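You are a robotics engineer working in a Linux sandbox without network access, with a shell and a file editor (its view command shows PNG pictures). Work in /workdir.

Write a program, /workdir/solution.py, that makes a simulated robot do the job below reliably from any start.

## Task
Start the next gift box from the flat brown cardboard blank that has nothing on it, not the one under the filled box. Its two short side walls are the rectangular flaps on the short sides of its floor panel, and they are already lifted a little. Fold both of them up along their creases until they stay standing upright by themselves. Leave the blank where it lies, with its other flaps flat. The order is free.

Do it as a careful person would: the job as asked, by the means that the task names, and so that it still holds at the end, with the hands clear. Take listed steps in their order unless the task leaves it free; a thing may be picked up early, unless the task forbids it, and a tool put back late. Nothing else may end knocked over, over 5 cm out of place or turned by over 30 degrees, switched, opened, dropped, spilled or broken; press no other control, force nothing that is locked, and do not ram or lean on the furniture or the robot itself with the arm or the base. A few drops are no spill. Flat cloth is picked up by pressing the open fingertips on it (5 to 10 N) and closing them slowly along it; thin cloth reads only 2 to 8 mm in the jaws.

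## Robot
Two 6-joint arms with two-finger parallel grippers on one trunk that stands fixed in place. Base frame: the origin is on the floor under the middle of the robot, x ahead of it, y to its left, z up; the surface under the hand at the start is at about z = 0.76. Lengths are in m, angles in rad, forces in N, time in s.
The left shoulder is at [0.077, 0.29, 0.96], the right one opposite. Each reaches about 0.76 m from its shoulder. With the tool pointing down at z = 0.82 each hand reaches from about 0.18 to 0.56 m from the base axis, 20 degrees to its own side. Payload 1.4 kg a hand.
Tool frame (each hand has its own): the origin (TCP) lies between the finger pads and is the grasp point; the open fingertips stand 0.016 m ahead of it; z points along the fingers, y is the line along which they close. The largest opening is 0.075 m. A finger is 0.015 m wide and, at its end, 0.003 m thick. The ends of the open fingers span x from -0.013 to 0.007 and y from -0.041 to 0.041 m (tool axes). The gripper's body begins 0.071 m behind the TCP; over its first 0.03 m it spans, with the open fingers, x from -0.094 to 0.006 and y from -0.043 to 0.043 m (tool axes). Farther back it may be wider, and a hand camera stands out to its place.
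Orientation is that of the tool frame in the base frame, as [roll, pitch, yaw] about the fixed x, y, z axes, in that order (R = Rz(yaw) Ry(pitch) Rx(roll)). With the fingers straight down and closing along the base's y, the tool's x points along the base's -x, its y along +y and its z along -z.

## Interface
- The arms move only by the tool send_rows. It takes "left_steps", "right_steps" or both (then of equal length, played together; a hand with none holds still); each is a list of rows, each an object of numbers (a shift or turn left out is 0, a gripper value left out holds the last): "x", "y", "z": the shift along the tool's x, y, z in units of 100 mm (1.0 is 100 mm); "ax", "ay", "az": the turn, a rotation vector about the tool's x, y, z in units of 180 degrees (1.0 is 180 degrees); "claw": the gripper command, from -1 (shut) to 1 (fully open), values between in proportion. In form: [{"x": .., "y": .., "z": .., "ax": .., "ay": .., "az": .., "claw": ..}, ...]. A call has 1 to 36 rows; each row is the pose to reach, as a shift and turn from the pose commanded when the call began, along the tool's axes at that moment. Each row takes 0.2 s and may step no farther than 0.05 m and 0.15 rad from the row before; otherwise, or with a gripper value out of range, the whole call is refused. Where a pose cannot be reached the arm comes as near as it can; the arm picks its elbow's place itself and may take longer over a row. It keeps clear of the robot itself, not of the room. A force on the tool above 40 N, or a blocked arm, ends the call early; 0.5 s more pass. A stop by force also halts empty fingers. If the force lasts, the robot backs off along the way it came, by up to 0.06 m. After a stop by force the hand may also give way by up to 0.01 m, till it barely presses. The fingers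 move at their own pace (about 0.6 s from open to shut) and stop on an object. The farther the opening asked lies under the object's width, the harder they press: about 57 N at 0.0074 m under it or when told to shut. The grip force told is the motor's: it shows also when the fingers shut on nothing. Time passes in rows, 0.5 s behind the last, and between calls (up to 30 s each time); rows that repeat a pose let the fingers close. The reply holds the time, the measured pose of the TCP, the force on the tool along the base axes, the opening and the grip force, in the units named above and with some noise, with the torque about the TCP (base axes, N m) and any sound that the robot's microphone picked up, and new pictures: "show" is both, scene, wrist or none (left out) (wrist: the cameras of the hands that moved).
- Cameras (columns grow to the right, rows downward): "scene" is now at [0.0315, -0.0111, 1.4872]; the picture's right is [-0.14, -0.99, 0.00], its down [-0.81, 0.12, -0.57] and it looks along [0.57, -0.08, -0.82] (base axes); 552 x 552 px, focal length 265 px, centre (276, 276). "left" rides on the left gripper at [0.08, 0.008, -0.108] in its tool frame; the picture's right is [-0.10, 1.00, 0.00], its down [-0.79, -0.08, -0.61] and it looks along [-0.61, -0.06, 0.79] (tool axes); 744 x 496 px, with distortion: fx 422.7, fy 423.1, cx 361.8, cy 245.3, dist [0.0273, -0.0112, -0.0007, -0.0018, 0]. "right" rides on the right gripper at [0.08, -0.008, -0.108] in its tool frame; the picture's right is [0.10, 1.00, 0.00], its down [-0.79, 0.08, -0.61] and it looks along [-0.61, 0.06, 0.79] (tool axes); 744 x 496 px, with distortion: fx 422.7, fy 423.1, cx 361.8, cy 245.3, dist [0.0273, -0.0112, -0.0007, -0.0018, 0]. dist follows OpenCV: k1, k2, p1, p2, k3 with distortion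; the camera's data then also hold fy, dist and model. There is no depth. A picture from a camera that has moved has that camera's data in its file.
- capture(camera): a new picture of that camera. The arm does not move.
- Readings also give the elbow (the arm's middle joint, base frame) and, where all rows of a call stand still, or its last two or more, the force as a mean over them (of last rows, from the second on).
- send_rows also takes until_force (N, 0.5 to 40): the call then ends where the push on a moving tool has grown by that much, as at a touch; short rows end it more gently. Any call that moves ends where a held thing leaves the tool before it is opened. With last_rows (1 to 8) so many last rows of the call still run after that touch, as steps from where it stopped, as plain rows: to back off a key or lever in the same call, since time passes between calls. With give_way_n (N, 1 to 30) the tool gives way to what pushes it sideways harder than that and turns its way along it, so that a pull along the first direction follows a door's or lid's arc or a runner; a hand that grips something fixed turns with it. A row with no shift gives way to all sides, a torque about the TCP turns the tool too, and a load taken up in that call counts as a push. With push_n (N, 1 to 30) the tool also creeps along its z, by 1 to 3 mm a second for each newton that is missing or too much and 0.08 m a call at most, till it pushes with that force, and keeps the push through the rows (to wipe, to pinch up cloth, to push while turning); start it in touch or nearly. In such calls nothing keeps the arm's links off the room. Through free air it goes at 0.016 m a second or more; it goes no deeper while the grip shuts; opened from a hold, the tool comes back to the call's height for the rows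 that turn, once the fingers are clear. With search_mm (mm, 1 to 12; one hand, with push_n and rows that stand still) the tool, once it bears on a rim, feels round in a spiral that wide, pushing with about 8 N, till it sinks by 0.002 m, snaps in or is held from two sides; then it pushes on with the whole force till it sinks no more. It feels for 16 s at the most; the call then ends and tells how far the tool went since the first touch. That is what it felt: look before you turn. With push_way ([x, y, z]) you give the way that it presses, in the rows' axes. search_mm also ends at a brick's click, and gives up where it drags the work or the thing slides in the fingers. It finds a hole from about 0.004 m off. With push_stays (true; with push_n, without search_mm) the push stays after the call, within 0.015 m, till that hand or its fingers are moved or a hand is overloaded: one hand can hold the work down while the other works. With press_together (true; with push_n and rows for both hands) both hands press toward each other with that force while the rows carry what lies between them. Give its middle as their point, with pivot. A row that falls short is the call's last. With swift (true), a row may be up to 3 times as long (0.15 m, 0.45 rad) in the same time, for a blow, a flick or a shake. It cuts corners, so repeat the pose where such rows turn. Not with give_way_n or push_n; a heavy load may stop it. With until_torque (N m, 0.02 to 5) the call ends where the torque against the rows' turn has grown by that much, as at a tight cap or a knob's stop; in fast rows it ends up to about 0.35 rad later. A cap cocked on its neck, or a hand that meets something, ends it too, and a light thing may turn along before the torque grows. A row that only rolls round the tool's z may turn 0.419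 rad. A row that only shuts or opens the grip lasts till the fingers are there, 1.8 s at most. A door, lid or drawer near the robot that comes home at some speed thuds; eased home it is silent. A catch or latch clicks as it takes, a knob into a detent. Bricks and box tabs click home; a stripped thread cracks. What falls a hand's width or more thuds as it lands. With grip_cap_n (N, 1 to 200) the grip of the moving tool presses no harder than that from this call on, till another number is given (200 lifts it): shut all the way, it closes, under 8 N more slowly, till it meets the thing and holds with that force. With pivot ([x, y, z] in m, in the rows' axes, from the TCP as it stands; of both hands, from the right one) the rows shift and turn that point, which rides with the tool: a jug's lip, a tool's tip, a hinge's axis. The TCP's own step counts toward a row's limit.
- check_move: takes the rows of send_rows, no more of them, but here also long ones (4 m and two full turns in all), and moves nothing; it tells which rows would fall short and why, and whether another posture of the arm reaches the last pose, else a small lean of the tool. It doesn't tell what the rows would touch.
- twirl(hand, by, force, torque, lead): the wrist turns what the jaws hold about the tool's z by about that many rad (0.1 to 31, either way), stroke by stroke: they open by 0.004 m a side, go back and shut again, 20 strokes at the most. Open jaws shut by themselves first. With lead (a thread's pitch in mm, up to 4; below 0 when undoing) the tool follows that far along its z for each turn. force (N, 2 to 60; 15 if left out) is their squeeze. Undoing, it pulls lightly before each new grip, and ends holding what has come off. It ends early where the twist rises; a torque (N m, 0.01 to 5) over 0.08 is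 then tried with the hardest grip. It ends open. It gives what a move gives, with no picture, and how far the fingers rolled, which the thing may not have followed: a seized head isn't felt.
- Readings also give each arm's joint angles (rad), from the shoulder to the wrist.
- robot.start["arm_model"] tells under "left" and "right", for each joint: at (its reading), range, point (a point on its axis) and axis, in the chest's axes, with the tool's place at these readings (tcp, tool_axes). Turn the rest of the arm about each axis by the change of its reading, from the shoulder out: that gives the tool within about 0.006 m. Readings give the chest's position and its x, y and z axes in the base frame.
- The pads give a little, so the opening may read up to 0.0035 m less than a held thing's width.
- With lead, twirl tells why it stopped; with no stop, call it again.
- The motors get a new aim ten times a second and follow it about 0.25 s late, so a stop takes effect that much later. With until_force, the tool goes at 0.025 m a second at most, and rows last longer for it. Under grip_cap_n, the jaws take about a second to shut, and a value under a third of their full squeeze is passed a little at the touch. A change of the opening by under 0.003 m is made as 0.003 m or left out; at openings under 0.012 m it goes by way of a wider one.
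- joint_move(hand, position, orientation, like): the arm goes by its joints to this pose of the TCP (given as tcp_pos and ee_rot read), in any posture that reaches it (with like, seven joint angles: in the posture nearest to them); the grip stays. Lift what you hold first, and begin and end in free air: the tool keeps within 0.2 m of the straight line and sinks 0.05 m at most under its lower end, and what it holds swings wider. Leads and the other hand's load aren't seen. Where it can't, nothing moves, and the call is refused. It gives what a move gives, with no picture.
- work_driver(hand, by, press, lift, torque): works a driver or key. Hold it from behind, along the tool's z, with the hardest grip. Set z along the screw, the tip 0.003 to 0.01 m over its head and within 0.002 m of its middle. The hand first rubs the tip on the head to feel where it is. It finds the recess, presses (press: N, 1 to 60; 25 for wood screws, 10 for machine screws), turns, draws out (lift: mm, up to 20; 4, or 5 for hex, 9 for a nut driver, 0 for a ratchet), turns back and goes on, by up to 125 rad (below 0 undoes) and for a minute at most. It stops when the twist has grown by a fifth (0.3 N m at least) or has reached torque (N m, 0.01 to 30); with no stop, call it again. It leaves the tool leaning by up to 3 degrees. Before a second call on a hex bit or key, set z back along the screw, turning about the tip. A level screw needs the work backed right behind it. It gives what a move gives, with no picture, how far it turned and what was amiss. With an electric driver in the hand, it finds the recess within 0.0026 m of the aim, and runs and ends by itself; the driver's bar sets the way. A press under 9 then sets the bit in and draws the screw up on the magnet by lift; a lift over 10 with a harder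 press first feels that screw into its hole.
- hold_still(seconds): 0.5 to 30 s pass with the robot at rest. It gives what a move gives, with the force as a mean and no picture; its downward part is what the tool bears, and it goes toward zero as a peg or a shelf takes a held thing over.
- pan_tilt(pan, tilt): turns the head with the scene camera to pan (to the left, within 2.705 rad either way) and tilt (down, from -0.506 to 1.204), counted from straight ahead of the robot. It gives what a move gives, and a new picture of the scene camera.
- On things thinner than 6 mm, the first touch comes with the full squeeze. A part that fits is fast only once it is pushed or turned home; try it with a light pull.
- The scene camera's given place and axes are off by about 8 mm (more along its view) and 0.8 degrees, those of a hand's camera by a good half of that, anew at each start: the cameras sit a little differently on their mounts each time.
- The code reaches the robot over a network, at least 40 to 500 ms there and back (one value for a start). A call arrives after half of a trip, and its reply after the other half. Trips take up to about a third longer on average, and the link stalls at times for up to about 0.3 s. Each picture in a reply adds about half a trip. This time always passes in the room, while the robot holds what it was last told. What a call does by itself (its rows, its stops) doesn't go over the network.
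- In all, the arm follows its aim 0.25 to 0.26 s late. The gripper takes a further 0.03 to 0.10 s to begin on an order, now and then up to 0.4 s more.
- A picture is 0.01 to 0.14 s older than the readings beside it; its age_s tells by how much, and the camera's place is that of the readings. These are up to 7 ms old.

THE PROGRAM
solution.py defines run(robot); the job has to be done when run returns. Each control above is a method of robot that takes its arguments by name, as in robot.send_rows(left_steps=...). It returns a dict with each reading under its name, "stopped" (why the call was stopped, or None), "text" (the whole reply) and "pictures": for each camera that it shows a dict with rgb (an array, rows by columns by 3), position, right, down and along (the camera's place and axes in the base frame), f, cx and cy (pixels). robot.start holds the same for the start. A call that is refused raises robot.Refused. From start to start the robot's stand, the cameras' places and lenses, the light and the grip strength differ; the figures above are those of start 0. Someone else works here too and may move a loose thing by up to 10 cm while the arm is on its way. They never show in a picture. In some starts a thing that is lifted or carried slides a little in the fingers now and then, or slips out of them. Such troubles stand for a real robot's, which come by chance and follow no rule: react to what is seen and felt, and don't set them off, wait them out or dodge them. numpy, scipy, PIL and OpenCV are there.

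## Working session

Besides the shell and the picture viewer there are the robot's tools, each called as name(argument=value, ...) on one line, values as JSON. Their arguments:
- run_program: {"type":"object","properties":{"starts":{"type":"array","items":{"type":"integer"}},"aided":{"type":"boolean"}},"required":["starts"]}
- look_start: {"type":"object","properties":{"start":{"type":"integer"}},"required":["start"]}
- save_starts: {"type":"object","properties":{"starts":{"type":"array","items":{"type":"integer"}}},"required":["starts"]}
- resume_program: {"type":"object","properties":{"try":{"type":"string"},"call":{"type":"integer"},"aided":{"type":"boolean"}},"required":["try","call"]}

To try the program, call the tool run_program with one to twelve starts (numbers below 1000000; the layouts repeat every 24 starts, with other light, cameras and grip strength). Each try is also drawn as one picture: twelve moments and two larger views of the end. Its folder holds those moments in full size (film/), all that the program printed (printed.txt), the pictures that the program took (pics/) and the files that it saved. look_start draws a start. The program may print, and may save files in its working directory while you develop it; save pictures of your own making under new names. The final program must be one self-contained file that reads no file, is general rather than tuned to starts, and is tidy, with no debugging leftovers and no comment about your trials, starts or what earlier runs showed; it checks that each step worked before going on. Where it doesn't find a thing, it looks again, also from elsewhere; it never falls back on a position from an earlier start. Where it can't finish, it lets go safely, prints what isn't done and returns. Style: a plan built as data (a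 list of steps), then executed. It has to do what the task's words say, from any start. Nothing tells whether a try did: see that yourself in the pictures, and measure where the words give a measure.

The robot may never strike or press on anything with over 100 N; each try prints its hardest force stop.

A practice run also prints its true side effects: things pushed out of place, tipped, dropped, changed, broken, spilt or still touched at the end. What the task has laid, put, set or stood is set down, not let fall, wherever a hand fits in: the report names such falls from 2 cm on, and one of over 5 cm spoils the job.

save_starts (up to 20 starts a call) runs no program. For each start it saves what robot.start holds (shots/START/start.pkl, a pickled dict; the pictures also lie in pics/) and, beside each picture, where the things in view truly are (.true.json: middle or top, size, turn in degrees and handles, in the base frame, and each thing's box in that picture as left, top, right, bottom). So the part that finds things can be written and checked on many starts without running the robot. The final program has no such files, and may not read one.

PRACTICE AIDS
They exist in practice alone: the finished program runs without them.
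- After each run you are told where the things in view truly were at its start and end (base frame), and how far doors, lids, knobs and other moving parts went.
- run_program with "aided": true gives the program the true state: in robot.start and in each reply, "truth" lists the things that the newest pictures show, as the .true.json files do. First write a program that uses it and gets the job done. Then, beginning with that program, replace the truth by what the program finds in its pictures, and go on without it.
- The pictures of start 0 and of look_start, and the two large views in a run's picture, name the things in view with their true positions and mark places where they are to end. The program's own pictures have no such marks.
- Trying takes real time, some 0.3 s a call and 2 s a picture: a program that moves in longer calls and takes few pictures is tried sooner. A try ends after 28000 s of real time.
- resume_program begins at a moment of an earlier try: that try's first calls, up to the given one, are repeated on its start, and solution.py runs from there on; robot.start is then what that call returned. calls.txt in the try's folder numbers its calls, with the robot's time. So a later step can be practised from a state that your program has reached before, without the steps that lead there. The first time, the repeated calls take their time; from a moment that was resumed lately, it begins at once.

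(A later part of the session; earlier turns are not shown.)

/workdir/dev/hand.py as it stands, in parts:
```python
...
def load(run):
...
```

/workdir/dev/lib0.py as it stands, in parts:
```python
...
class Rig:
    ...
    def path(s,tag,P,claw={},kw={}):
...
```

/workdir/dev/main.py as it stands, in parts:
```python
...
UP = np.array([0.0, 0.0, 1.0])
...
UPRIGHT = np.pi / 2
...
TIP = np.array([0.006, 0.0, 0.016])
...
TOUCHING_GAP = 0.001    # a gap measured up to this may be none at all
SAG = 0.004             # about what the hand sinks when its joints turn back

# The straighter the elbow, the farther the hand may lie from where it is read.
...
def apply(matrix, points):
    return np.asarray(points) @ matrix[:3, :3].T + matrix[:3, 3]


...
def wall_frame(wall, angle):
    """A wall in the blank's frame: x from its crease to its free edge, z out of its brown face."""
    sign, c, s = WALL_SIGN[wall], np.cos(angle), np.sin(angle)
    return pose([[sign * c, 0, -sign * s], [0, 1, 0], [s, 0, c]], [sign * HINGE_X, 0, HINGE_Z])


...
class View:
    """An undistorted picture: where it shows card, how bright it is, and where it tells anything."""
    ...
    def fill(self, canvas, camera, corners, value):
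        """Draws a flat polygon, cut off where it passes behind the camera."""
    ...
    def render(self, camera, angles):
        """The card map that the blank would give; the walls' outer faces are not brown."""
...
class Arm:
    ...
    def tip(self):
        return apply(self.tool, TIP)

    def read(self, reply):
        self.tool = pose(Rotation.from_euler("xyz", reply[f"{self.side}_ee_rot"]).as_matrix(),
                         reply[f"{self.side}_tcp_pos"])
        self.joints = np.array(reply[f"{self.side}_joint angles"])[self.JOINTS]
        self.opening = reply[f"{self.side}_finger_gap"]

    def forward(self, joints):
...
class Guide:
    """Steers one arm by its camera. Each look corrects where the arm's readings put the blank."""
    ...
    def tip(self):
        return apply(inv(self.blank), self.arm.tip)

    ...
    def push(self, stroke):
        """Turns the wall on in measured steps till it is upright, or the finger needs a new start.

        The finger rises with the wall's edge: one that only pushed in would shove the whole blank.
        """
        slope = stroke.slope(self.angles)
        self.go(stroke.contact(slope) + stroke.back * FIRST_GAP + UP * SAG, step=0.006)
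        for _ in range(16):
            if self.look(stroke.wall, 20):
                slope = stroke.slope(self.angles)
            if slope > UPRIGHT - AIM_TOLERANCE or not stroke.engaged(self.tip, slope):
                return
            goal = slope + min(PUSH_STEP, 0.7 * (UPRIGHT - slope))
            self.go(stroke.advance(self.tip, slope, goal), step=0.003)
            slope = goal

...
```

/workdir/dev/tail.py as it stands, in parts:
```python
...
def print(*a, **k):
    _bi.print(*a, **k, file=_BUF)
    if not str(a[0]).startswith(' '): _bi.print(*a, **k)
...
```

```bash
cd /workdir; python - <<'E'
s=open('dev/main.py').read()
def rep(a,b,n=1):
    global s
    assert s.count(a)==n,(s.count(a),a)
    s=s.replace(a,b)
rep("SAG = 0.004             # about what the hand sinks when its joints turn back\n","")
rep('''        return apply(self.tool, TIP)

''','''        return apply(self.tool, TIP)

    @property
    def sag(self):
        """About how far the hand will sink when the joints, whose friction holds it over its aim, turn back."""
        return 0.002 + np.clip(self.tip[2] - apply(self.aim, TIP)[2], 0, 0.005)

''')
rep("+ UP * SAG,","+ UP * self.arm.sag,")
open('dev/main.py','w').write(s)
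E
cat > dev/force1.py <<'E'

# ---- forced overshoot: the first push on each wall goes 13 degrees too far
_done = set(); _push = Guide.push
def _over(g, s):
    global UPRIGHT
    if s.wall in _done: return _push(g, s)
    _done.add(s.wall); UPRIGHT = np.radians(103)
    try: return _push(g, s)
    finally: UPRIGHT = np.pi / 2
Guide.push = _over
E
cat dev/main.py dev/tail.py dev/force1.py > solution.py; python -c "import solution"
```

```text
(no output)
```

run_program(starts=[24,25,26], aided=true)

```text
start 24: the program ran to its end; ended at 192 s after 100 calls; force stops 0; side effects: none; picture: runs/018_start24/film.png
truly, at the start (base frame, m): lower blank left wall middle [0.42, 0.06, 0.776], turned to 30.0 degrees (shut 90.0, open 0.0); lower blank right wall middle [0.584, -0.103, 0.776], turned to 30.0 degrees (shut 90.0, open 0.0); lower blank front wall middle [0.432, -0.092, 0.761], turned to 0.0 degrees (shut 90.0, open 0.0); lower blank left front tab middle [0.347, -0.011, 0.761], turned to 0.0 degrees (shut 90.0, open 0.0); lower blank left back tab middle [0.487, 0.135, 0.761], turned to 0.0 degrees (shut 90.0, open 0.0); gift with a red bow middle [0.391, 0.401, 0.859], turned -44.0 degrees; lower blank right front tab middle [0.512, -0.176, 0.761], turned to -0.0 degrees (shut 90.0, open 0.0); flat box blank middle [0.502, -0.021, 0.761], turned -45.0 degrees; maroon gift middle [0.39, 0.403, 0.792], turned -45.0 degrees; lower blank left lid wing middle [0.559, 0.191, 0.761], turned to 0.0 degrees (shut 90.0, open 0.0); lower blank back wall middle [0.572, 0.049, 0.761], turned to 0.0 degrees (shut 90.0, open 0.0); lower blank lid middle [0.642, 0.119, 0.761], turned to -0.0 degrees (shut 90.0, open 0.0)
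truly, at the end (base frame, m): lower blank left wall middle [0.419, 0.064, 0.776], turned to 29.8 degrees (shut 90.0, open 0.0); lower blank right wall middle [0.557, -0.078, 0.791], turned to 103.7 degrees (shut 90.0, open 0.0); gift with a red bow middle [0.391, 0.401, 0.859], turned -44.0 degrees; maroon gift middle [0.39, 0.403, 0.792], turned -45.0 degrees; lower blank right front tab middle [0.508, -0.174, 0.761], turned to 0.0 degrees (shut 90.0, open 0.0); lower blank left back tab middle [0.487, 0.138, 0.761], turned to 0.0 degrees (shut 90.0, open 0.0); lower blank front wall middle [0.428, -0.088, 0.761], turned to 0.0 degrees (shut 90.0, open 0.0); gift with a pink bow middle [0.529, 0.536, 0.859], turned -46.0 degrees; lower blank left lid wing middle [0.559, 0.193, 0.761], turned to 0.0 degrees (shut 90.0, open 0.0); lower blank left front tab middle [0.344, -0.006, 0.761], turned to 0.0 degrees (shut 90.0, open 0.0); flat box blank middle [0.499, -0.019, 0.761], turned -46.0 degrees; tape dispenser middle [0.424, 0.657, 0.805], turned -53.0 degrees
truly, parts that move: lower blank left wall turns from 90 (shut) to 0 (open) degrees: 30 at the start, 29.8 to 30 on the way, 29.8 at the end; lower blank right wall turns from 90 (shut) to 0 (open) degrees: 30 at the start, 30 to 103.7 on the way, 103.7 at the end; lower blank front wall turns from 90 (shut) to 0 (open) degrees: 0 at the start, 0 to 0 on the way, 0 at the end; lower blank left front tab turns from 90 (shut) to 0 (open) degrees: 0 at the start, 0 to 0 on the way, 0 at the end; lower blank left back tab turns from 90 (shut) to 0 (open) degrees: 0 at the start, 0 to 0 on the way, 0 at the end; lower blank right front tab turns from 90 (shut) to 0 (open) degrees: -0 at the start, -0 to -0 on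 the way, 0 at the end; lower blank left lid wing turns from 90 (shut) to 0 (open) degrees: 0 at the start, 0 to 0 on the way, 0 at the end; lower blank back wall turns from 90 (shut) to 0 (open) degrees: 0 at the start, 0 to 0 on the way, 0 at the end
Setback: the right wall is not where it was
Setback: the right hand's camera doesn't show the blank where it was
Setback: the right wall is not where it was
Setback: the right wall is not where it was
Setback: the right hand's camera doesn't show the blank where it was
Setback: the right wall is not where it was
Not done: stand_up right, stand_up left, check_walls

start 25: the program ran to its end; ended at 181 s after 88 calls; force stops 0; side effects: none; picture: runs/018_start25/film.png
truly, at the start (base frame, m): lower blank left wall middle [0.35, 0.131, 0.776], turned to 30.0 degrees (shut 90.0, open 0.0); lower blank right wall middle [0.513, -0.032, 0.776], turned to 30.0 degrees (shut 90.0, open 0.0); lower blank right front tab middle [0.442, -0.106, 0.761], turned to -0.0 degrees (shut 90.0, open 0.0); lower blank front wall middle [0.361, -0.021, 0.761], turned to 0.0 degrees (shut 90.0, open 0.0); lower blank left back tab middle [0.417, 0.206, 0.761], turned to 0.0 degrees (shut 90.0, open 0.0); lower blank left front tab middle [0.276, 0.06, 0.761], turned to 0.0 degrees (shut 90.0, open 0.0); lower blank left lid wing middle [0.488, 0.262, 0.761], turned to 0.0 degrees (shut 90.0, open 0.0); flat box blank middle [0.431, 0.049, 0.761], turned -45.0 degrees; lower blank back wall middle [0.502, 0.12, 0.761], turned to 0.0 degrees (shut 90.0, open 0.0); gift with a red bow middle [0.32, 0.472, 0.859], turned -44.0 degrees; lower blank lid middle [0.571, 0.19, 0.761], turned to -0.0 degrees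 (shut 90.0, open 0.0); maroon gift middle [0.32, 0.474, 0.792], turned -45.0 degrees; lower blank right back tab middle [0.588, 0.035, 0.761], turned to 0.0 degrees (shut 90.0, open 0.0); lower blank tuck flap middle [0.628, 0.246, 0.761], turned to -0.0 degrees (shut 90.0, open 0.0); lower blank right lid wing middle [0.643, 0.107, 0.761], turned to 0.0 degrees (shut 90.0, open 0.0); gift with a pink bow middle [0.458, 0.607, 0.859], turned -46.0 degrees
truly, at the end (base frame, m): lower blank left wall middle [0.347, 0.137, 0.776], turned to 29.8 degrees (shut 90.0, open 0.0); lower blank right wall middle [0.485, -0.006, 0.791], turned to 103.0 degrees (shut 90.0, open 0.0); gift with a red bow middle [0.32, 0.472, 0.859], turned -44.0 degrees; maroon gift middle [0.32, 0.474, 0.792], turned -45.0 degrees; lower blank left back tab middle [0.416, 0.21, 0.761], turned to 0.0 degrees (shut 90.0, open 0.0); lower blank left lid wing middle [0.489, 0.264, 0.761], turned to 0.0 degrees (shut 90.0, open 0.0); lower blank right front tab middle [0.435, -0.102, 0.761], turned to 0.0 degrees (shut 90.0, open 0.0); lower blank left front tab middle [0.272, 0.067, 0.761], turned to 0.0 degrees (shut 90.0, open 0.0); lower blank back wall middle [0.499, 0.123, 0.761], turned to 0.0 degrees (shut 90.0, open 0.0); gift with a pink bow middle [0.458, 0.607, 0.859], turned -46.0 degrees; flat box blank middle [0.427, 0.054, 0.761], turned -46.0 degrees; lower blank front wall middle [0.356, -0.015, 0.761], turned to 0.0 degrees (shut 90.0, open 0.0); lower blank lid middle [0.57, 0.191, 0.761], turned to -0.0 degrees (shut 90.0, open 0.0); gift with a pink knot middle [0.456, 0.607, 0.792], turned -45.0 degrees; lower blank tuck flap middle [0.628, 0.246, 0.761], turned to 0.0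 degrees (shut 90.0, open 0.0)
truly, parts that move: lower blank left wall turns from 90 (shut) to 0 (open) degrees: 30 at the start, 29.8 to 30 on the way, 29.8 at the end; lower blank right wall turns from 90 (shut) to 0 (open) degrees: 30 at the start, 30 to 103 on the way, 103 at the end; lower blank right front tab turns from 90 (shut) to 0 (open) degrees: -0 at the start, -0 to -0 on the way, 0 at the end; lower blank front wall turns from 90 (shut) to 0 (open) degrees: 0 at the start, 0 to 0 on the way, 0 at the end; lower blank left back tab turns from 90 (shut) to 0 (open) degrees: 0 at the start, 0 to 0 on the way, 0 at the end; lower blank left front tab turns from 90 (shut) to 0 (open) degrees: 0 at the start, 0 to 0 on the way, 0 at the end; lower blank left lid wing turns from 90 (shut) to 0 (open) degrees: 0 at the start, 0 to 0 on the way, 0 at the end; lower blank back wall turns from 90 (shut) to 0 (open) degrees: 0 at the start, 0 to 0 on the way, 0 at the end
Setback: the right hand's camera doesn't show the blank where it was
Setback: the right hand's camera doesn't show the blank where it was
Setback: the right hand's camera doesn't show the blank where it was
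Setback: the right hand's camera doesn't show the blank where it was
Setback: the right hand's camera doesn't show the blank where it was
Setback: the right hand's camera doesn't show the blank where it was
Not done: stand_up right, stand_up left, check_walls

start 26: the program ran to its end; ended at 209 s after 108 calls; force stops 0; side effects: none; picture: runs/018_start26/film.png
truly, at the start (base frame, m): lower blank left wall middle [0.385, 0.096, 0.776], turned to 30.0 degrees (shut 90.0, open 0.0); lower blank right wall middle [0.548, -0.067, 0.776], turned to 30.0 degrees (shut 90.0, open 0.0); lower blank left back tab middle [0.452, 0.17, 0.761], turned to 0.0 degrees (shut 90.0, open 0.0); lower blank front wall middle [0.396, -0.056, 0.761], turned to 0.0 degrees (shut 90.0, open 0.0); lower blank left front tab middle [0.311, 0.025, 0.761], turned to 0.0 degrees (shut 90.0, open 0.0); lower blank left lid wing middle [0.524, 0.226, 0.761], turned to 0.0 degrees (shut 90.0, open 0.0); lower blank right front tab middle [0.477, -0.141, 0.761], turned to -0.0 degrees (shut 90.0, open 0.0); gift with a red bow middle [0.356, 0.436, 0.859], turned -44.0 degrees; flat box blank middle [0.467, 0.014, 0.761], turned -45.0 degrees; lower blank back wall middle [0.537, 0.085, 0.761], turned to 0.0 degrees (shut 90.0, open 0.0); maroon gift middle [0.355, 0.438, 0.792], turned -45.0 degrees; lower blank lid middle [0.607, 0.154, 0.761], turned to -0.0 degrees (shut 90.0, open 0.0); lower blank tuck flap middle [0.663, 0.211, 0.761], turned to -0.0 degrees (shut 90.0, open 0.0); lower blank right back tab middle [0.623, -0.001, 0.761], turned to 0.0 degrees (shut 90.0, open 0.0); lower blank right lid wing middle [0.679, 0.071, 0.761], turned to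 0.0 degrees (shut 90.0, open 0.0); gift with a pink bow middle [0.494, 0.571, 0.859], turned -46.0 degrees
truly, at the end (base frame, m): lower blank left wall middle [0.383, 0.099, 0.776], turned to 29.8 degrees (shut 90.0, open 0.0); lower blank right wall middle [0.521, -0.043, 0.791], turned to 103.1 degrees (shut 90.0, open 0.0); gift with a red bow middle [0.356, 0.436, 0.859], turned -44.0 degrees; maroon gift middle [0.355, 0.438, 0.792], turned -45.0 degrees; lower blank left back tab middle [0.451, 0.173, 0.761], turned to 0.0 degrees (shut 90.0, open 0.0); lower blank left lid wing middle [0.524, 0.227, 0.761], turned to 0.0 degrees (shut 90.0, open 0.0); lower blank right front tab middle [0.471, -0.139, 0.761], turned to 0.0 degrees (shut 90.0, open 0.0); gift with a pink bow middle [0.494, 0.571, 0.859], turned -46.0 degrees; lower blank front wall middle [0.392, -0.053, 0.761], turned to 0.0 degrees (shut 90.0, open 0.0); lower blank left front tab middle [0.308, 0.029, 0.761], turned to 0.0 degrees (shut 90.0, open 0.0); gift with a pink knot middle [0.491, 0.572, 0.792], turned -45.0 degrees; lower blank back wall middle [0.535, 0.086, 0.761], turned to 0.0 degrees (shut 90.0, open 0.0); flat box blank middle [0.463, 0.016, 0.761], turned -46.0 degrees; lower blank lid middle [0.606, 0.154, 0.761], turned to -0.0 degrees (shut 90.0, open 0.0)
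truly, parts that move: lower blank left wall turns from 90 (shut) to 0 (open) degrees: 30 at the start, 29.8 to 30 on the way, 29.8 at the end; lower blank right wall turns from 90 (shut) to 0 (open) degrees: 30 at the start, 30 to 103.1 on the way, 103.1 at the end; lower blank left back tab turns from 90 (shut) to 0 (open) degrees: 0 at the start, 0 to 0 on the way, 0 at the end; lower blank front wall turns from 90 (shut) to 0 (open) degrees: 0 at the start, 0 to 0 on the way, 0 at the end; lower blank left front tab turns from 90 (shut) to 0 (open) degrees: 0 at the start, 0 to 0 on the way, 0 at the end; lower blank left lid wing turns from 90 (shut) to 0 (open) degrees: 0 at the start, 0 to 0 on the way, 0 at the end; lower blank right front tab turns from 90 (shut) to 0 (open) degrees: -0 at the start, -0 to -0 on the way, 0 at the end; lower blank back wall turns from 90 (shut) to 0 (open) degrees: 0 at the start, 0 to 0 on the way, 0 at the end
Setback: the right wall is not where it was
Setback: the right wall is not where it was
Setback: the right hand's camera doesn't show the blank where it was
Setback: the right hand's camera doesn't show the blank where it was
Setback: the right wall is not where it was
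Setback: the right hand's camera doesn't show the blank where it was
Not done: stand_up right, stand_up left, check_walls
```

```bash
cd /workdir; sed -n 17,36p runs/018_start24/full.txt | cut -c1-230; echo; sed -n 17,30p runs/018_start25/full.txt | cut -c1-230; cat dev/show.py
```

```text
  #14 t=51 r hits=320 0.96 ang=[ 29.  101.1] sd=[0.6 0.6] d=0mm/0.1 TRUE L=29.8 R=101.6 [0.499, -0.019] -46.0 tip=[ 84.5 -40.3  39.2] lag=[0.2 1.9 6.1] elb=86 skew=3.3
  #15 t=53 r hits=321 0.96 ang=[ 29.  102.8] sd=[0.6 0.6] d=0mm/0.0 TRUE L=29.8 R=103.3 [0.499, -0.019] -46.0 tip=[ 83.4 -40.   38.9] lag=[0.2 1.7 6.6] elb=86 skew=3.3
  #16 t=61 r hits=437 0.93 ang=[ 31.8 118.3] sd=[1.8 5.2] d=3mm/1.4 TRUE L=29.8 R=103.7 [0.499, -0.019] -46.0 tip=[  16.2 -134.5  165.9] lag=[0.4 1.  6.9] elb=73 skew=2.5
  #17 t=64 r hits=469 0.91 ang=[ 30.6 110.4] sd=[1.4 8.1] d=2mm/0.3 TRUE L=29.8 R=103.7 [0.499, -0.019] -46.0 tip=[  42.3 -129.5  171.6] lag=[ 1.4 -1.2 -1.1] elb=68 skew=2.2
  #18 t=66 r hits=449 0.85 ang=[ 31.5 120.1] sd=[1.4 0.8] d=3mm/0.4 TRUE L=29.8 R=103.7 [0.499, -0.019] -46.0 tip=[ -17.7 -136.5  167.4] lag=[-1.2 -0.7  2. ] elb=78 skew=2.5
  stroke right right out=False along=-0.02 lean=25 tilt=20 entry=[ 36.6 -20.   34.5]
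  #19 t=70 r hits=360 0.84 ang=[ 30.6 123.9] sd=[1.8 1.1] d=2mm/0.7 TRUE L=29.8 R=103.7 [0.499, -0.019] -46.0 tip=[ -1.1 -45.9 117.2] lag=[-1.6 -1.8 -5.7] elb=78 skew=2.0
  #20 t=73 r hits=292 0.94 ang=[ 29.1 101.6] sd=[1.2 1. ] d=3mm/0.3 TRUE L=29.8 R=103.7 [0.499, -0.019] -46.0 tip=[ 18.2 -30.8  64. ] lag=[-0.2 -1.6 -6. ] elb=79 skew=1.7
Setback: the right wall is not where it was
  #21 t=82 l+r hits=546 1.00 ang=[ 27.6 123.1] sd=[2.1 1.7] d=24mm/1.6 TRUE L=29.8 R=103.7 [0.499, -0.019] -46.0
  #22 t=86 r hits=450 0.94 ang=[ 31.7 117. ] sd=[1.7 7.3] d=5mm/3.1 TRUE L=29.8 R=103.7 [0.499, -0.019] -46.0 tip=[  16.  -139.1  172.4] lag=[ 2.   2.2 -2.2] elb=75 skew=3.1
  #23 t=89 r hits=478 0.93 ang=[ 30.7 102.3] sd=[1.4 1.2] d=2mm/0.3 TRUE L=29.8 R=103.7 [0.499, -0.019] -46.0 tip=[  45.4 -131.1  172.4] lag=[ 0.9  0.2 -2.6] elb=69 skew=2.9
  stroke right right out=False along=-0.02 lean=25 tilt=20 entry=[ 54.  -20.   41.3]
  #24 t=93 r hits=305 0.78 ang=[ 29.3 120. ] sd=[ 2.3 11.5] d=3mm/0.5 TRUE L=29.8 R=103.7 [0.499, -0.019] -46.0 tip=[ 21.1 -43.4 115.6] lag=[-0.5 -1.8 -5.6] elb=77 skew=2.9
Setback: the right hand's camera doesn't show the blank where it was
  #25 t=103 l+r hits=543 1.00 ang=[ 27.7 123.2] sd=[2.1 1.7] d=24mm/1.6 TRUE L=29.8 R=103.7 [0.499, -0.019] -46.0
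  #26 t=107 r hits=452 0.94 ang=[ 31.5 119.1] sd=[1.7 3. ] d=4mm/3.2 TRUE L=29.8 R=103.7 [0.499, -0.019] -46.0 tip=[  17.4 -138.6  171.9] lag=[ 0.8  2.5 -1.9] elb=75 skew=3.2
  stroke right right out=False along=-0.02 lean=25 tilt=20 entry=[ 37.5 -20.   35. ]
  #27 t=110 r hits=363 0.82 ang=[ 30.5 121.3] sd=[1.9 2.1] d=2mm/0.5 TRUE L=29.8 R=103.7 [0.499, -0.019] -46.0 tip=[  1.  -46.5 116.3] lag=[-1.6 -1.6 -5.4] elb=78 skew=2.7
  #28 t=113 r hits=282 0.90 ang=[ 29.  101.8] sd=[1.3 1. ] d=3mm/0.2 TRUE L=29.8 R=103.7 [0.499, -0.019] -46.0 tip=[ 19.9 -33.3  63.3] lag=[ 1.2  0.3 -4.3] elb=78 skew=2.6

  #14 t=55 r hits=273 0.99 ang=[29.1 99.6] sd=[0.6 0.6] d=1mm/0.1 TRUE L=29.8 R=100.3 [0.427, 0.054] -46.0 tip=[ 86.1 -39.6  35.3] lag=[-0.3  1.9  6.1] elb=89 skew=7.4
  #15 t=57 r hits=271 0.99 ang=[ 29.2 102.1] sd=[0.6 0.6] d=0mm/0.1 TRUE L=29.8 R=103.0 [0.427, 0.054] -46.0 tip=[ 84.6 -40.1  35.1] lag=[-0.2  2.   6.3] elb=89 skew=7.4
  #16 t=65 r hits=399 0.97 ang=[ 29.9 100.4] sd=[1.5 0.7] d=9mm/3.4 TRUE L=29.8 R=103.0 [0.427, 0.054] -46.0 tip=[  46.6 -137.4  169. ] lag=[-0.3 -0.9  5.4] elb=76 skew=6.5
  stroke right right out=False along=-0.02 lean=25 tilt=20 entry=[ 56.1 -20.   41.7]
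  #17 t=68 r hits=229 0.62 ang=[ 29. 117.] sd=[ 1.7 11.5] d=11mm/3.2 TRUE L=29.8 R=103.0 [0.427, 0.054] -46.0 tip=[ 26.3 -44.4 113.6] lag=[-1.8  1.2 -3.6] elb=69 skew=6.5
Setback: the right hand's camera doesn't show the blank where it was
  #18 t=79 l+r hits=541 0.99 ang=[ 28.2 116.2] sd=[2.7 2. ] d=17mm/1.7 TRUE L=29.8 R=103.0 [0.427, 0.054] -46.0
  #19 t=83 r hits=406 1.00 ang=[ 29.9 105.4] sd=[1.4 7. ] d=23mm/6.9 TRUE L=29.8 R=103.0 [0.427, 0.054] -46.0 tip=[  65.2 -150.5  166.7] lag=[-0.7  2.5 -0.4] elb=83 skew=6.9
  #20 t=85 r hits=434 0.98 ang=[ 29.5 103.7] sd=[1.3 2.4] d=3mm/0.3 TRUE L=29.8 R=103.0 [0.427, 0.054] -46.0 tip=[  75.6 -134.8  169.6] lag=[-0.4 -0.7  0.1] elb=77 skew=6.7
  stroke right right out=False along=-0.02 lean=25 tilt=20 entry=[ 52.6 -20.   41. ]
  #21 t=89 r hits=228 0.65 ang=[ 29.2 117. ] sd=[ 1.6 11.5] d=15mm/3.0 TRUE L=29.8 R=103.0 [0.427, 0.054] -46.0 tip=[ 21.8 -45.5 115.2] lag=[-0.7  1.2 -5.2] elb=68 skew=6.7
Setback: the right hand's camera doesn't show the blank where it was
  #22 t=100 l+r hits=543 0.99 ang=[ 28.3 115.5] sd=[2.7 2.1] d=17mm/1.6 TRUE L=29.8 R=103.0 [0.427, 0.054] -46.0
  #23 t=104 r hits=406 1.00 ang=[ 29.8 105. ] sd=[1.4 6. ] d=23mm/6.9 TRUE L=29.8 R=103.0 [0.427, 0.054] -46.0 tip=[  65.9 -150.8  166.6] lag=[-0.9  3.4 -0.4] elb=83 skew=6.9
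import sys, pickle, cv2, numpy as np
sys.path.insert(0, '/workdir/dev')
import main as M
def overlay(e, fit=None, card=False):
    v = M.View(e['pic'])
    img = cv2.undistort(np.array(e['pic']['rgb'], np.uint8), v.lens, np.array(e['pic'].get('dist', np.zeros(5)), float)).copy()
    if card: img = np.dstack([v.card*255]*3).astype(np.uint8).copy()
    img[~e['known']] = (img[~e['known']]*0.5 + np.array([60,0,60])).astype(np.uint8)
    for cam, ang, col in ((e['guess'], e['a0'], (255,0,0)), (fit.camera if fit else e['camera'], fit.angles if fit else e['angles'], (0,255,0))):
        p = M.marks(ang)[0]; ok = M.apply(M.inv(cam), p)[:,2] > 0.02
        for x, y in v.project(cam, p[ok]):
            if abs(x) < 5000 and abs(y) < 5000: cv2.circle(img, (int(round(x)), int(round(y))), 1, col, -1)
    return img
def sheet(imgs, name, cols=2):
    h = max(i.shape[0] for i in imgs); w = max(i.shape[1] for i in imgs)
    out = np.zeros((h*((len(imgs)+cols-1)//cols), w*cols, 3), np.uint8)
    for k, i in enumerate(imgs): out[k//cols*h:k//cols*h+i.shape[0], k%cols*w:k%cols*w+i.shape[1]] = i
    cv2.imwrite(name, out[..., ::-1])
if __name__ == '__main__':
    imgs = []
    for a in sys.argv[2:]:
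        run, k = a.split(':'); card = k.endswith('c'); k = int(k.rstrip('c'))
        L = pickle.load(open(f'/workdir/runs/{run}/log.pkl', 'rb'))
        imgs.append(overlay(L[k], card=card))
    sheet(imgs, sys.argv[1])
def misses(e, cam=None, ang=None, zoom=1):
    v = M.View(e['pic']); v.known = e['known'].astype(np.float32)
    cam = e['camera'] if cam is None else cam; ang = ang or e['angles']
    img = cv2.undistort(np.array(e['pic']['rgb'], np.uint8), v.lens, np.array(e['pic'].get('dist', np.zeros(5)), float)).copy()
    img = cv2.resize(img, None, fx=zoom, fy=zoom, interpolation=cv2.INTER_CUBIC)
    chosen, normals, found, good = M.match_edges(v, cam, ang, 3)
    p = v.project(cam, M.marks(ang)[0][chosen]); err = ((p-found)*normals).sum(1)
    for (x, y), g, r in zip(p, good, err):
        cv2.circle(img, (int(round((x+.5)*zoom-.5)), int(round((y+.5)*zoom-.5))), 2 if not (g and abs(r)<2) else 1, (0,255,0) if g and abs(r)<2 else (255,0,0) if not g else (255,255,0), -1)
    return img
```

```bash
cd /workdir; python dev/show.py dev/v.png 018_start24:18 018_start24:19 018_start25:17 018_start24:21
```

```text
(no output)
```

View /workdir/dev/v.png

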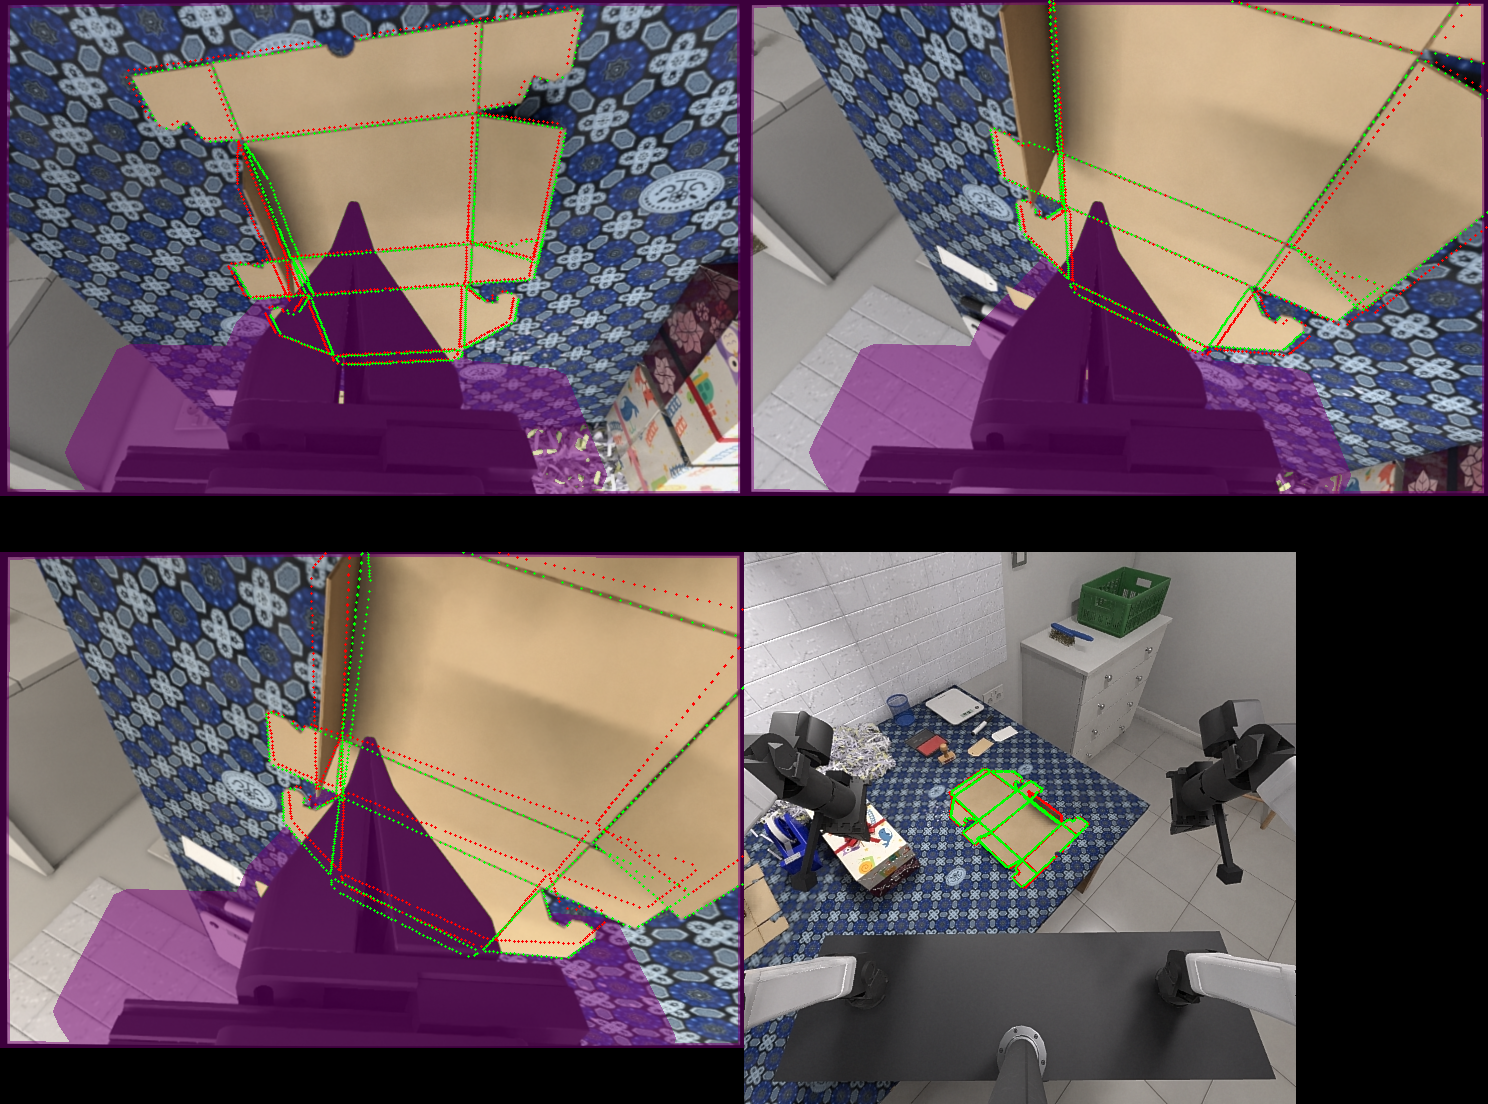

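```bash
cd /workdir; cat > dev/shade.py <<'E'
# colour of the walls' brown faces (by true angle), the floor, the fingers, the cloth
import sys,pickle,glob; sys.path.insert(0,'/workdir/dev')
import numpy as np, cv2, main as M
def rgbof(pic,v):
    rgb=cv2.undistort(np.array(pic['rgb'],np.float32),v.lens,np.array(pic.get('dist',np.zeros(5)),float)); return cv2.GaussianBlur(rgb,(0,0),1.0)
def stats(px,level):
    if len(px)<30: return '-'
    l=np.log(px+20); q=lambda a: np.round(np.percentile(a,[5,50,95]),2)
    return f"n={len(px):5} g/level={q(px[:,1]/level)} r-b={q(l[:,0]-l[:,2])} r-g={q(l[:,0]-l[:,1])}"
for a in sys.argv[1:]:
    run,k=a.split(':'); e=pickle.load(open(f'/workdir/runs/{run}/log.pkl','rb'))[int(k)]
    v=M.View(e['pic']); rgb=rgbof(e['pic'],v); level=np.median(rgb[...,1][v.card>0.9])
    print(a,'level',level,e['true'])
    for w in ('left','right'):
        fr=M.wall_frame(w,np.radians(e['true'][w]))
        if M.apply(M.inv(fr),e['camera'][:3,3])[2]<=0: continue
        c=np.zeros(v.card.shape,np.float32); v.fill(c,e['camera'],M.apply(fr,M.WALL_CORNERS),1)
        m=(cv2.erode(c,np.ones((5,5)))>0)&e['known']; print('  wall',w,stats(rgb[m],level))
    full=v.render(e['camera'],{w:np.radians(x) for w,x in e['true'].items()})
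    print('  card     ',stats(rgb[(cv2.erode(full,np.ones((7,7)))>0)&e['known']],level))
    ring=(cv2.dilate(full,np.ones((61,61)))>0)&(cv2.dilate(full,np.ones((9,9)))==0)&e['known']; print('  cloth    ',stats(rgb[ring],level))
    if rgb.shape[1]>600: print('  fingers  ',stats(rgb[230:330,335:385].reshape(-1,3),level))
E
python dev/shade.py 018_start24:18 018_start24:19 018_start25:17 018_start24:21 018_start25:18 018_start26:18 017_start0:15 017_start22:14; python dev/show.py dev/v.png 018_start24:18c 018_start24:19c 018_start25:17c 018_start24:21c
```

```text
018_start24:18 level 158.79431 {'left': 29.8, 'right': 103.7}
  wall left n= 9655 g/level=[0.86 0.9  1.03] r-b=[0.33 0.35 0.36] r-g=[0.13 0.13 0.14]
  wall right n= 1344 g/level=[0.33 0.44 0.49] r-b=[0.43 0.49 0.51] r-g=[0.19 0.21 0.22]
  card      n=79301 g/level=[0.64 1.   1.11] r-b=[0.32 0.33 0.36] r-g=[0.12 0.13 0.14]
  cloth     n=36481 g/level=[0.26 0.47 0.95] r-b=[-0.73 -0.24 -0.14] r-g=[-0.24 -0.11 -0.06]
  fingers   n= 5000 g/level=[0.06 0.19 1.  ] r-b=[-0.01  0.01  0.32] r-g=[-0.    0.01  0.13]
018_start24:19 level 173.41339 {'left': 29.8, 'right': 103.7}
  wall left n=26364 g/level=[0.77 0.85 0.96] r-b=[0.34 0.35 0.37] r-g=[0.13 0.13 0.14]
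  wall right n= 6027 g/level=[0.27 0.43 0.49] r-b=[0.44 0.52 0.53] r-g=[0.19 0.22 0.23]
  card      n=127588 g/level=[0.46 0.99 1.09] r-b=[0.32 0.33 0.42] r-g=[0.12 0.13 0.18]
  cloth     n=19312 g/level=[0.27 0.52 0.96] r-b=[-0.71 -0.22 -0.13] r-g=[-0.22 -0.1  -0.05]
  fingers   n= 5000 g/level=[0.05 0.18 1.03] r-b=[0.03 0.07 0.32] r-g=[0.03 0.05 0.13]
018_start25:17 level 166.79951 {'left': 29.8, 'right': 103.0}
  wall left n=16915 g/level=[0.89 0.96 1.04] r-b=[0.39 0.4  0.42] r-g=[0.15 0.15 0.15]
  wall right n= 4201 g/level=[0.3  0.45 0.52] r-b=[0.49 0.55 0.58] r-g=[0.21 0.23 0.24]
  card      n=134581 g/level=[0.51 0.99 1.14] r-b=[0.37 0.4  0.45] r-g=[0.14 0.15 0.18]
  cloth     n=14573 g/level=[0.3  0.53 1.04] r-b=[-0.69 -0.15 -0.08] r-g=[-0.22 -0.08 -0.04]
  fingers   n= 5000 g/level=[0.04 0.25 0.33] r-b=[0.06 0.09 0.14] r-g=[0.03 0.05 0.07]
018_start24:21 level 160.41425 {'left': 29.8, 'right': 103.7}
  wall left n=  361 g/level=[0.97 1.01 1.03] r-b=[0.34 0.35 0.36] r-g=[0.14 0.14 0.14]
  wall right n=   53 g/level=[0.34 0.37 0.4 ] r-b=[0.47 0.5  0.52] r-g=[0.2  0.22 0.23]
  card      n= 6566 g/level=[0.7  1.   1.06] r-b=[0.33 0.35 0.37] r-g=[0.13 0.14 0.15]
  cloth     n=17031 g/level=[0.31 0.49 0.91] r-b=[-0.57 -0.27  0.07] r-g=[-0.18 -0.1   0.04]
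018_start25:18 level 166.51877 {'left': 29.8, 'right': 103.0}
  wall left n=  270 g/level=[0.98 1.02 1.05] r-b=[0.38 0.39 0.4 ] r-g=[0.12 0.13 0.13]
  wall right -
  card      n= 4704 g/level=[0.82 1.01 1.06] r-b=[0.37 0.39 0.4 ] r-g=[0.12 0.13 0.14]
  cloth     n=15307 g/level=[0.31 0.5  0.89] r-b=[-0.5  -0.22  0.12] r-g=[-0.18 -0.11  0.04]
018_start26:18 level 164.37411 {'left': 29.8, 'right': 103.1}
  wall left n= 6302 g/level=[0.92 1.03 1.14] r-b=[0.37 0.39 0.4 ] r-g=[0.14 0.14 0.15]
  wall right n=10530 g/level=[0.27 0.42 0.5 ] r-b=[0.4  0.52 0.55] r-g=[0.18 0.22 0.23]
  card      n=164710 g/level=[0.44 0.99 1.2 ] r-b=[0.35 0.38 0.5 ] r-g=[0.13 0.14 0.21]
  cloth     n=13628 g/level=[0.33 0.68 1.14] r-b=[-0.64 -0.16  0.05] r-g=[-0.2  -0.09  0.04]
  fingers   n= 5000 g/level=[0.05 0.24 0.58] r-b=[0.08 0.15 0.33] r-g=[0.04 0.07 0.13]
017_start0:15 level 175.62639 {'left': 29.8, 'right': 89.2}
  wall left n= 5941 g/level=[1.03 1.1  1.13] r-b=[0.41 0.42 0.44] r-g=[0.15 0.15 0.16]
  card      n=83742 g/level=[0.65 1.   1.14] r-b=[0.4  0.43 0.47] r-g=[0.14 0.15 0.18]
  cloth     n=31548 g/level=[0.11 0.48 0.89] r-b=[-0.5  -0.1   0.27] r-g=[-0.15 -0.06  0.22]
  fingers   n= 5000 g/level=[0.07 0.15 0.98] r-b=[0.11 0.18 0.39] r-g=[0.06 0.1  0.15]
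017_start22:14 level 169.46838 {'left': 29.9, 'right': 91.0}
  wall left n=10847 g/level=[0.99 1.03 1.05] r-b=[0.33 0.34 0.36] r-g=[0.11 0.11 0.11]
  card      n=60762 g/level=[0.66 1.01 1.09] r-b=[0.33 0.35 0.37] r-g=[0.1  0.11 0.12]
  cloth     n=33759 g/level=[0.11 0.36 0.81] r-b=[-0.56 -0.17  0.37] r-g=[-0.18 -0.1   0.34]
  fingers   n= 5000 g/level=[0.03 0.16 0.18] r-b=[0.03 0.12 0.23] r-g=[0.01 0.05 0.1 ]
```

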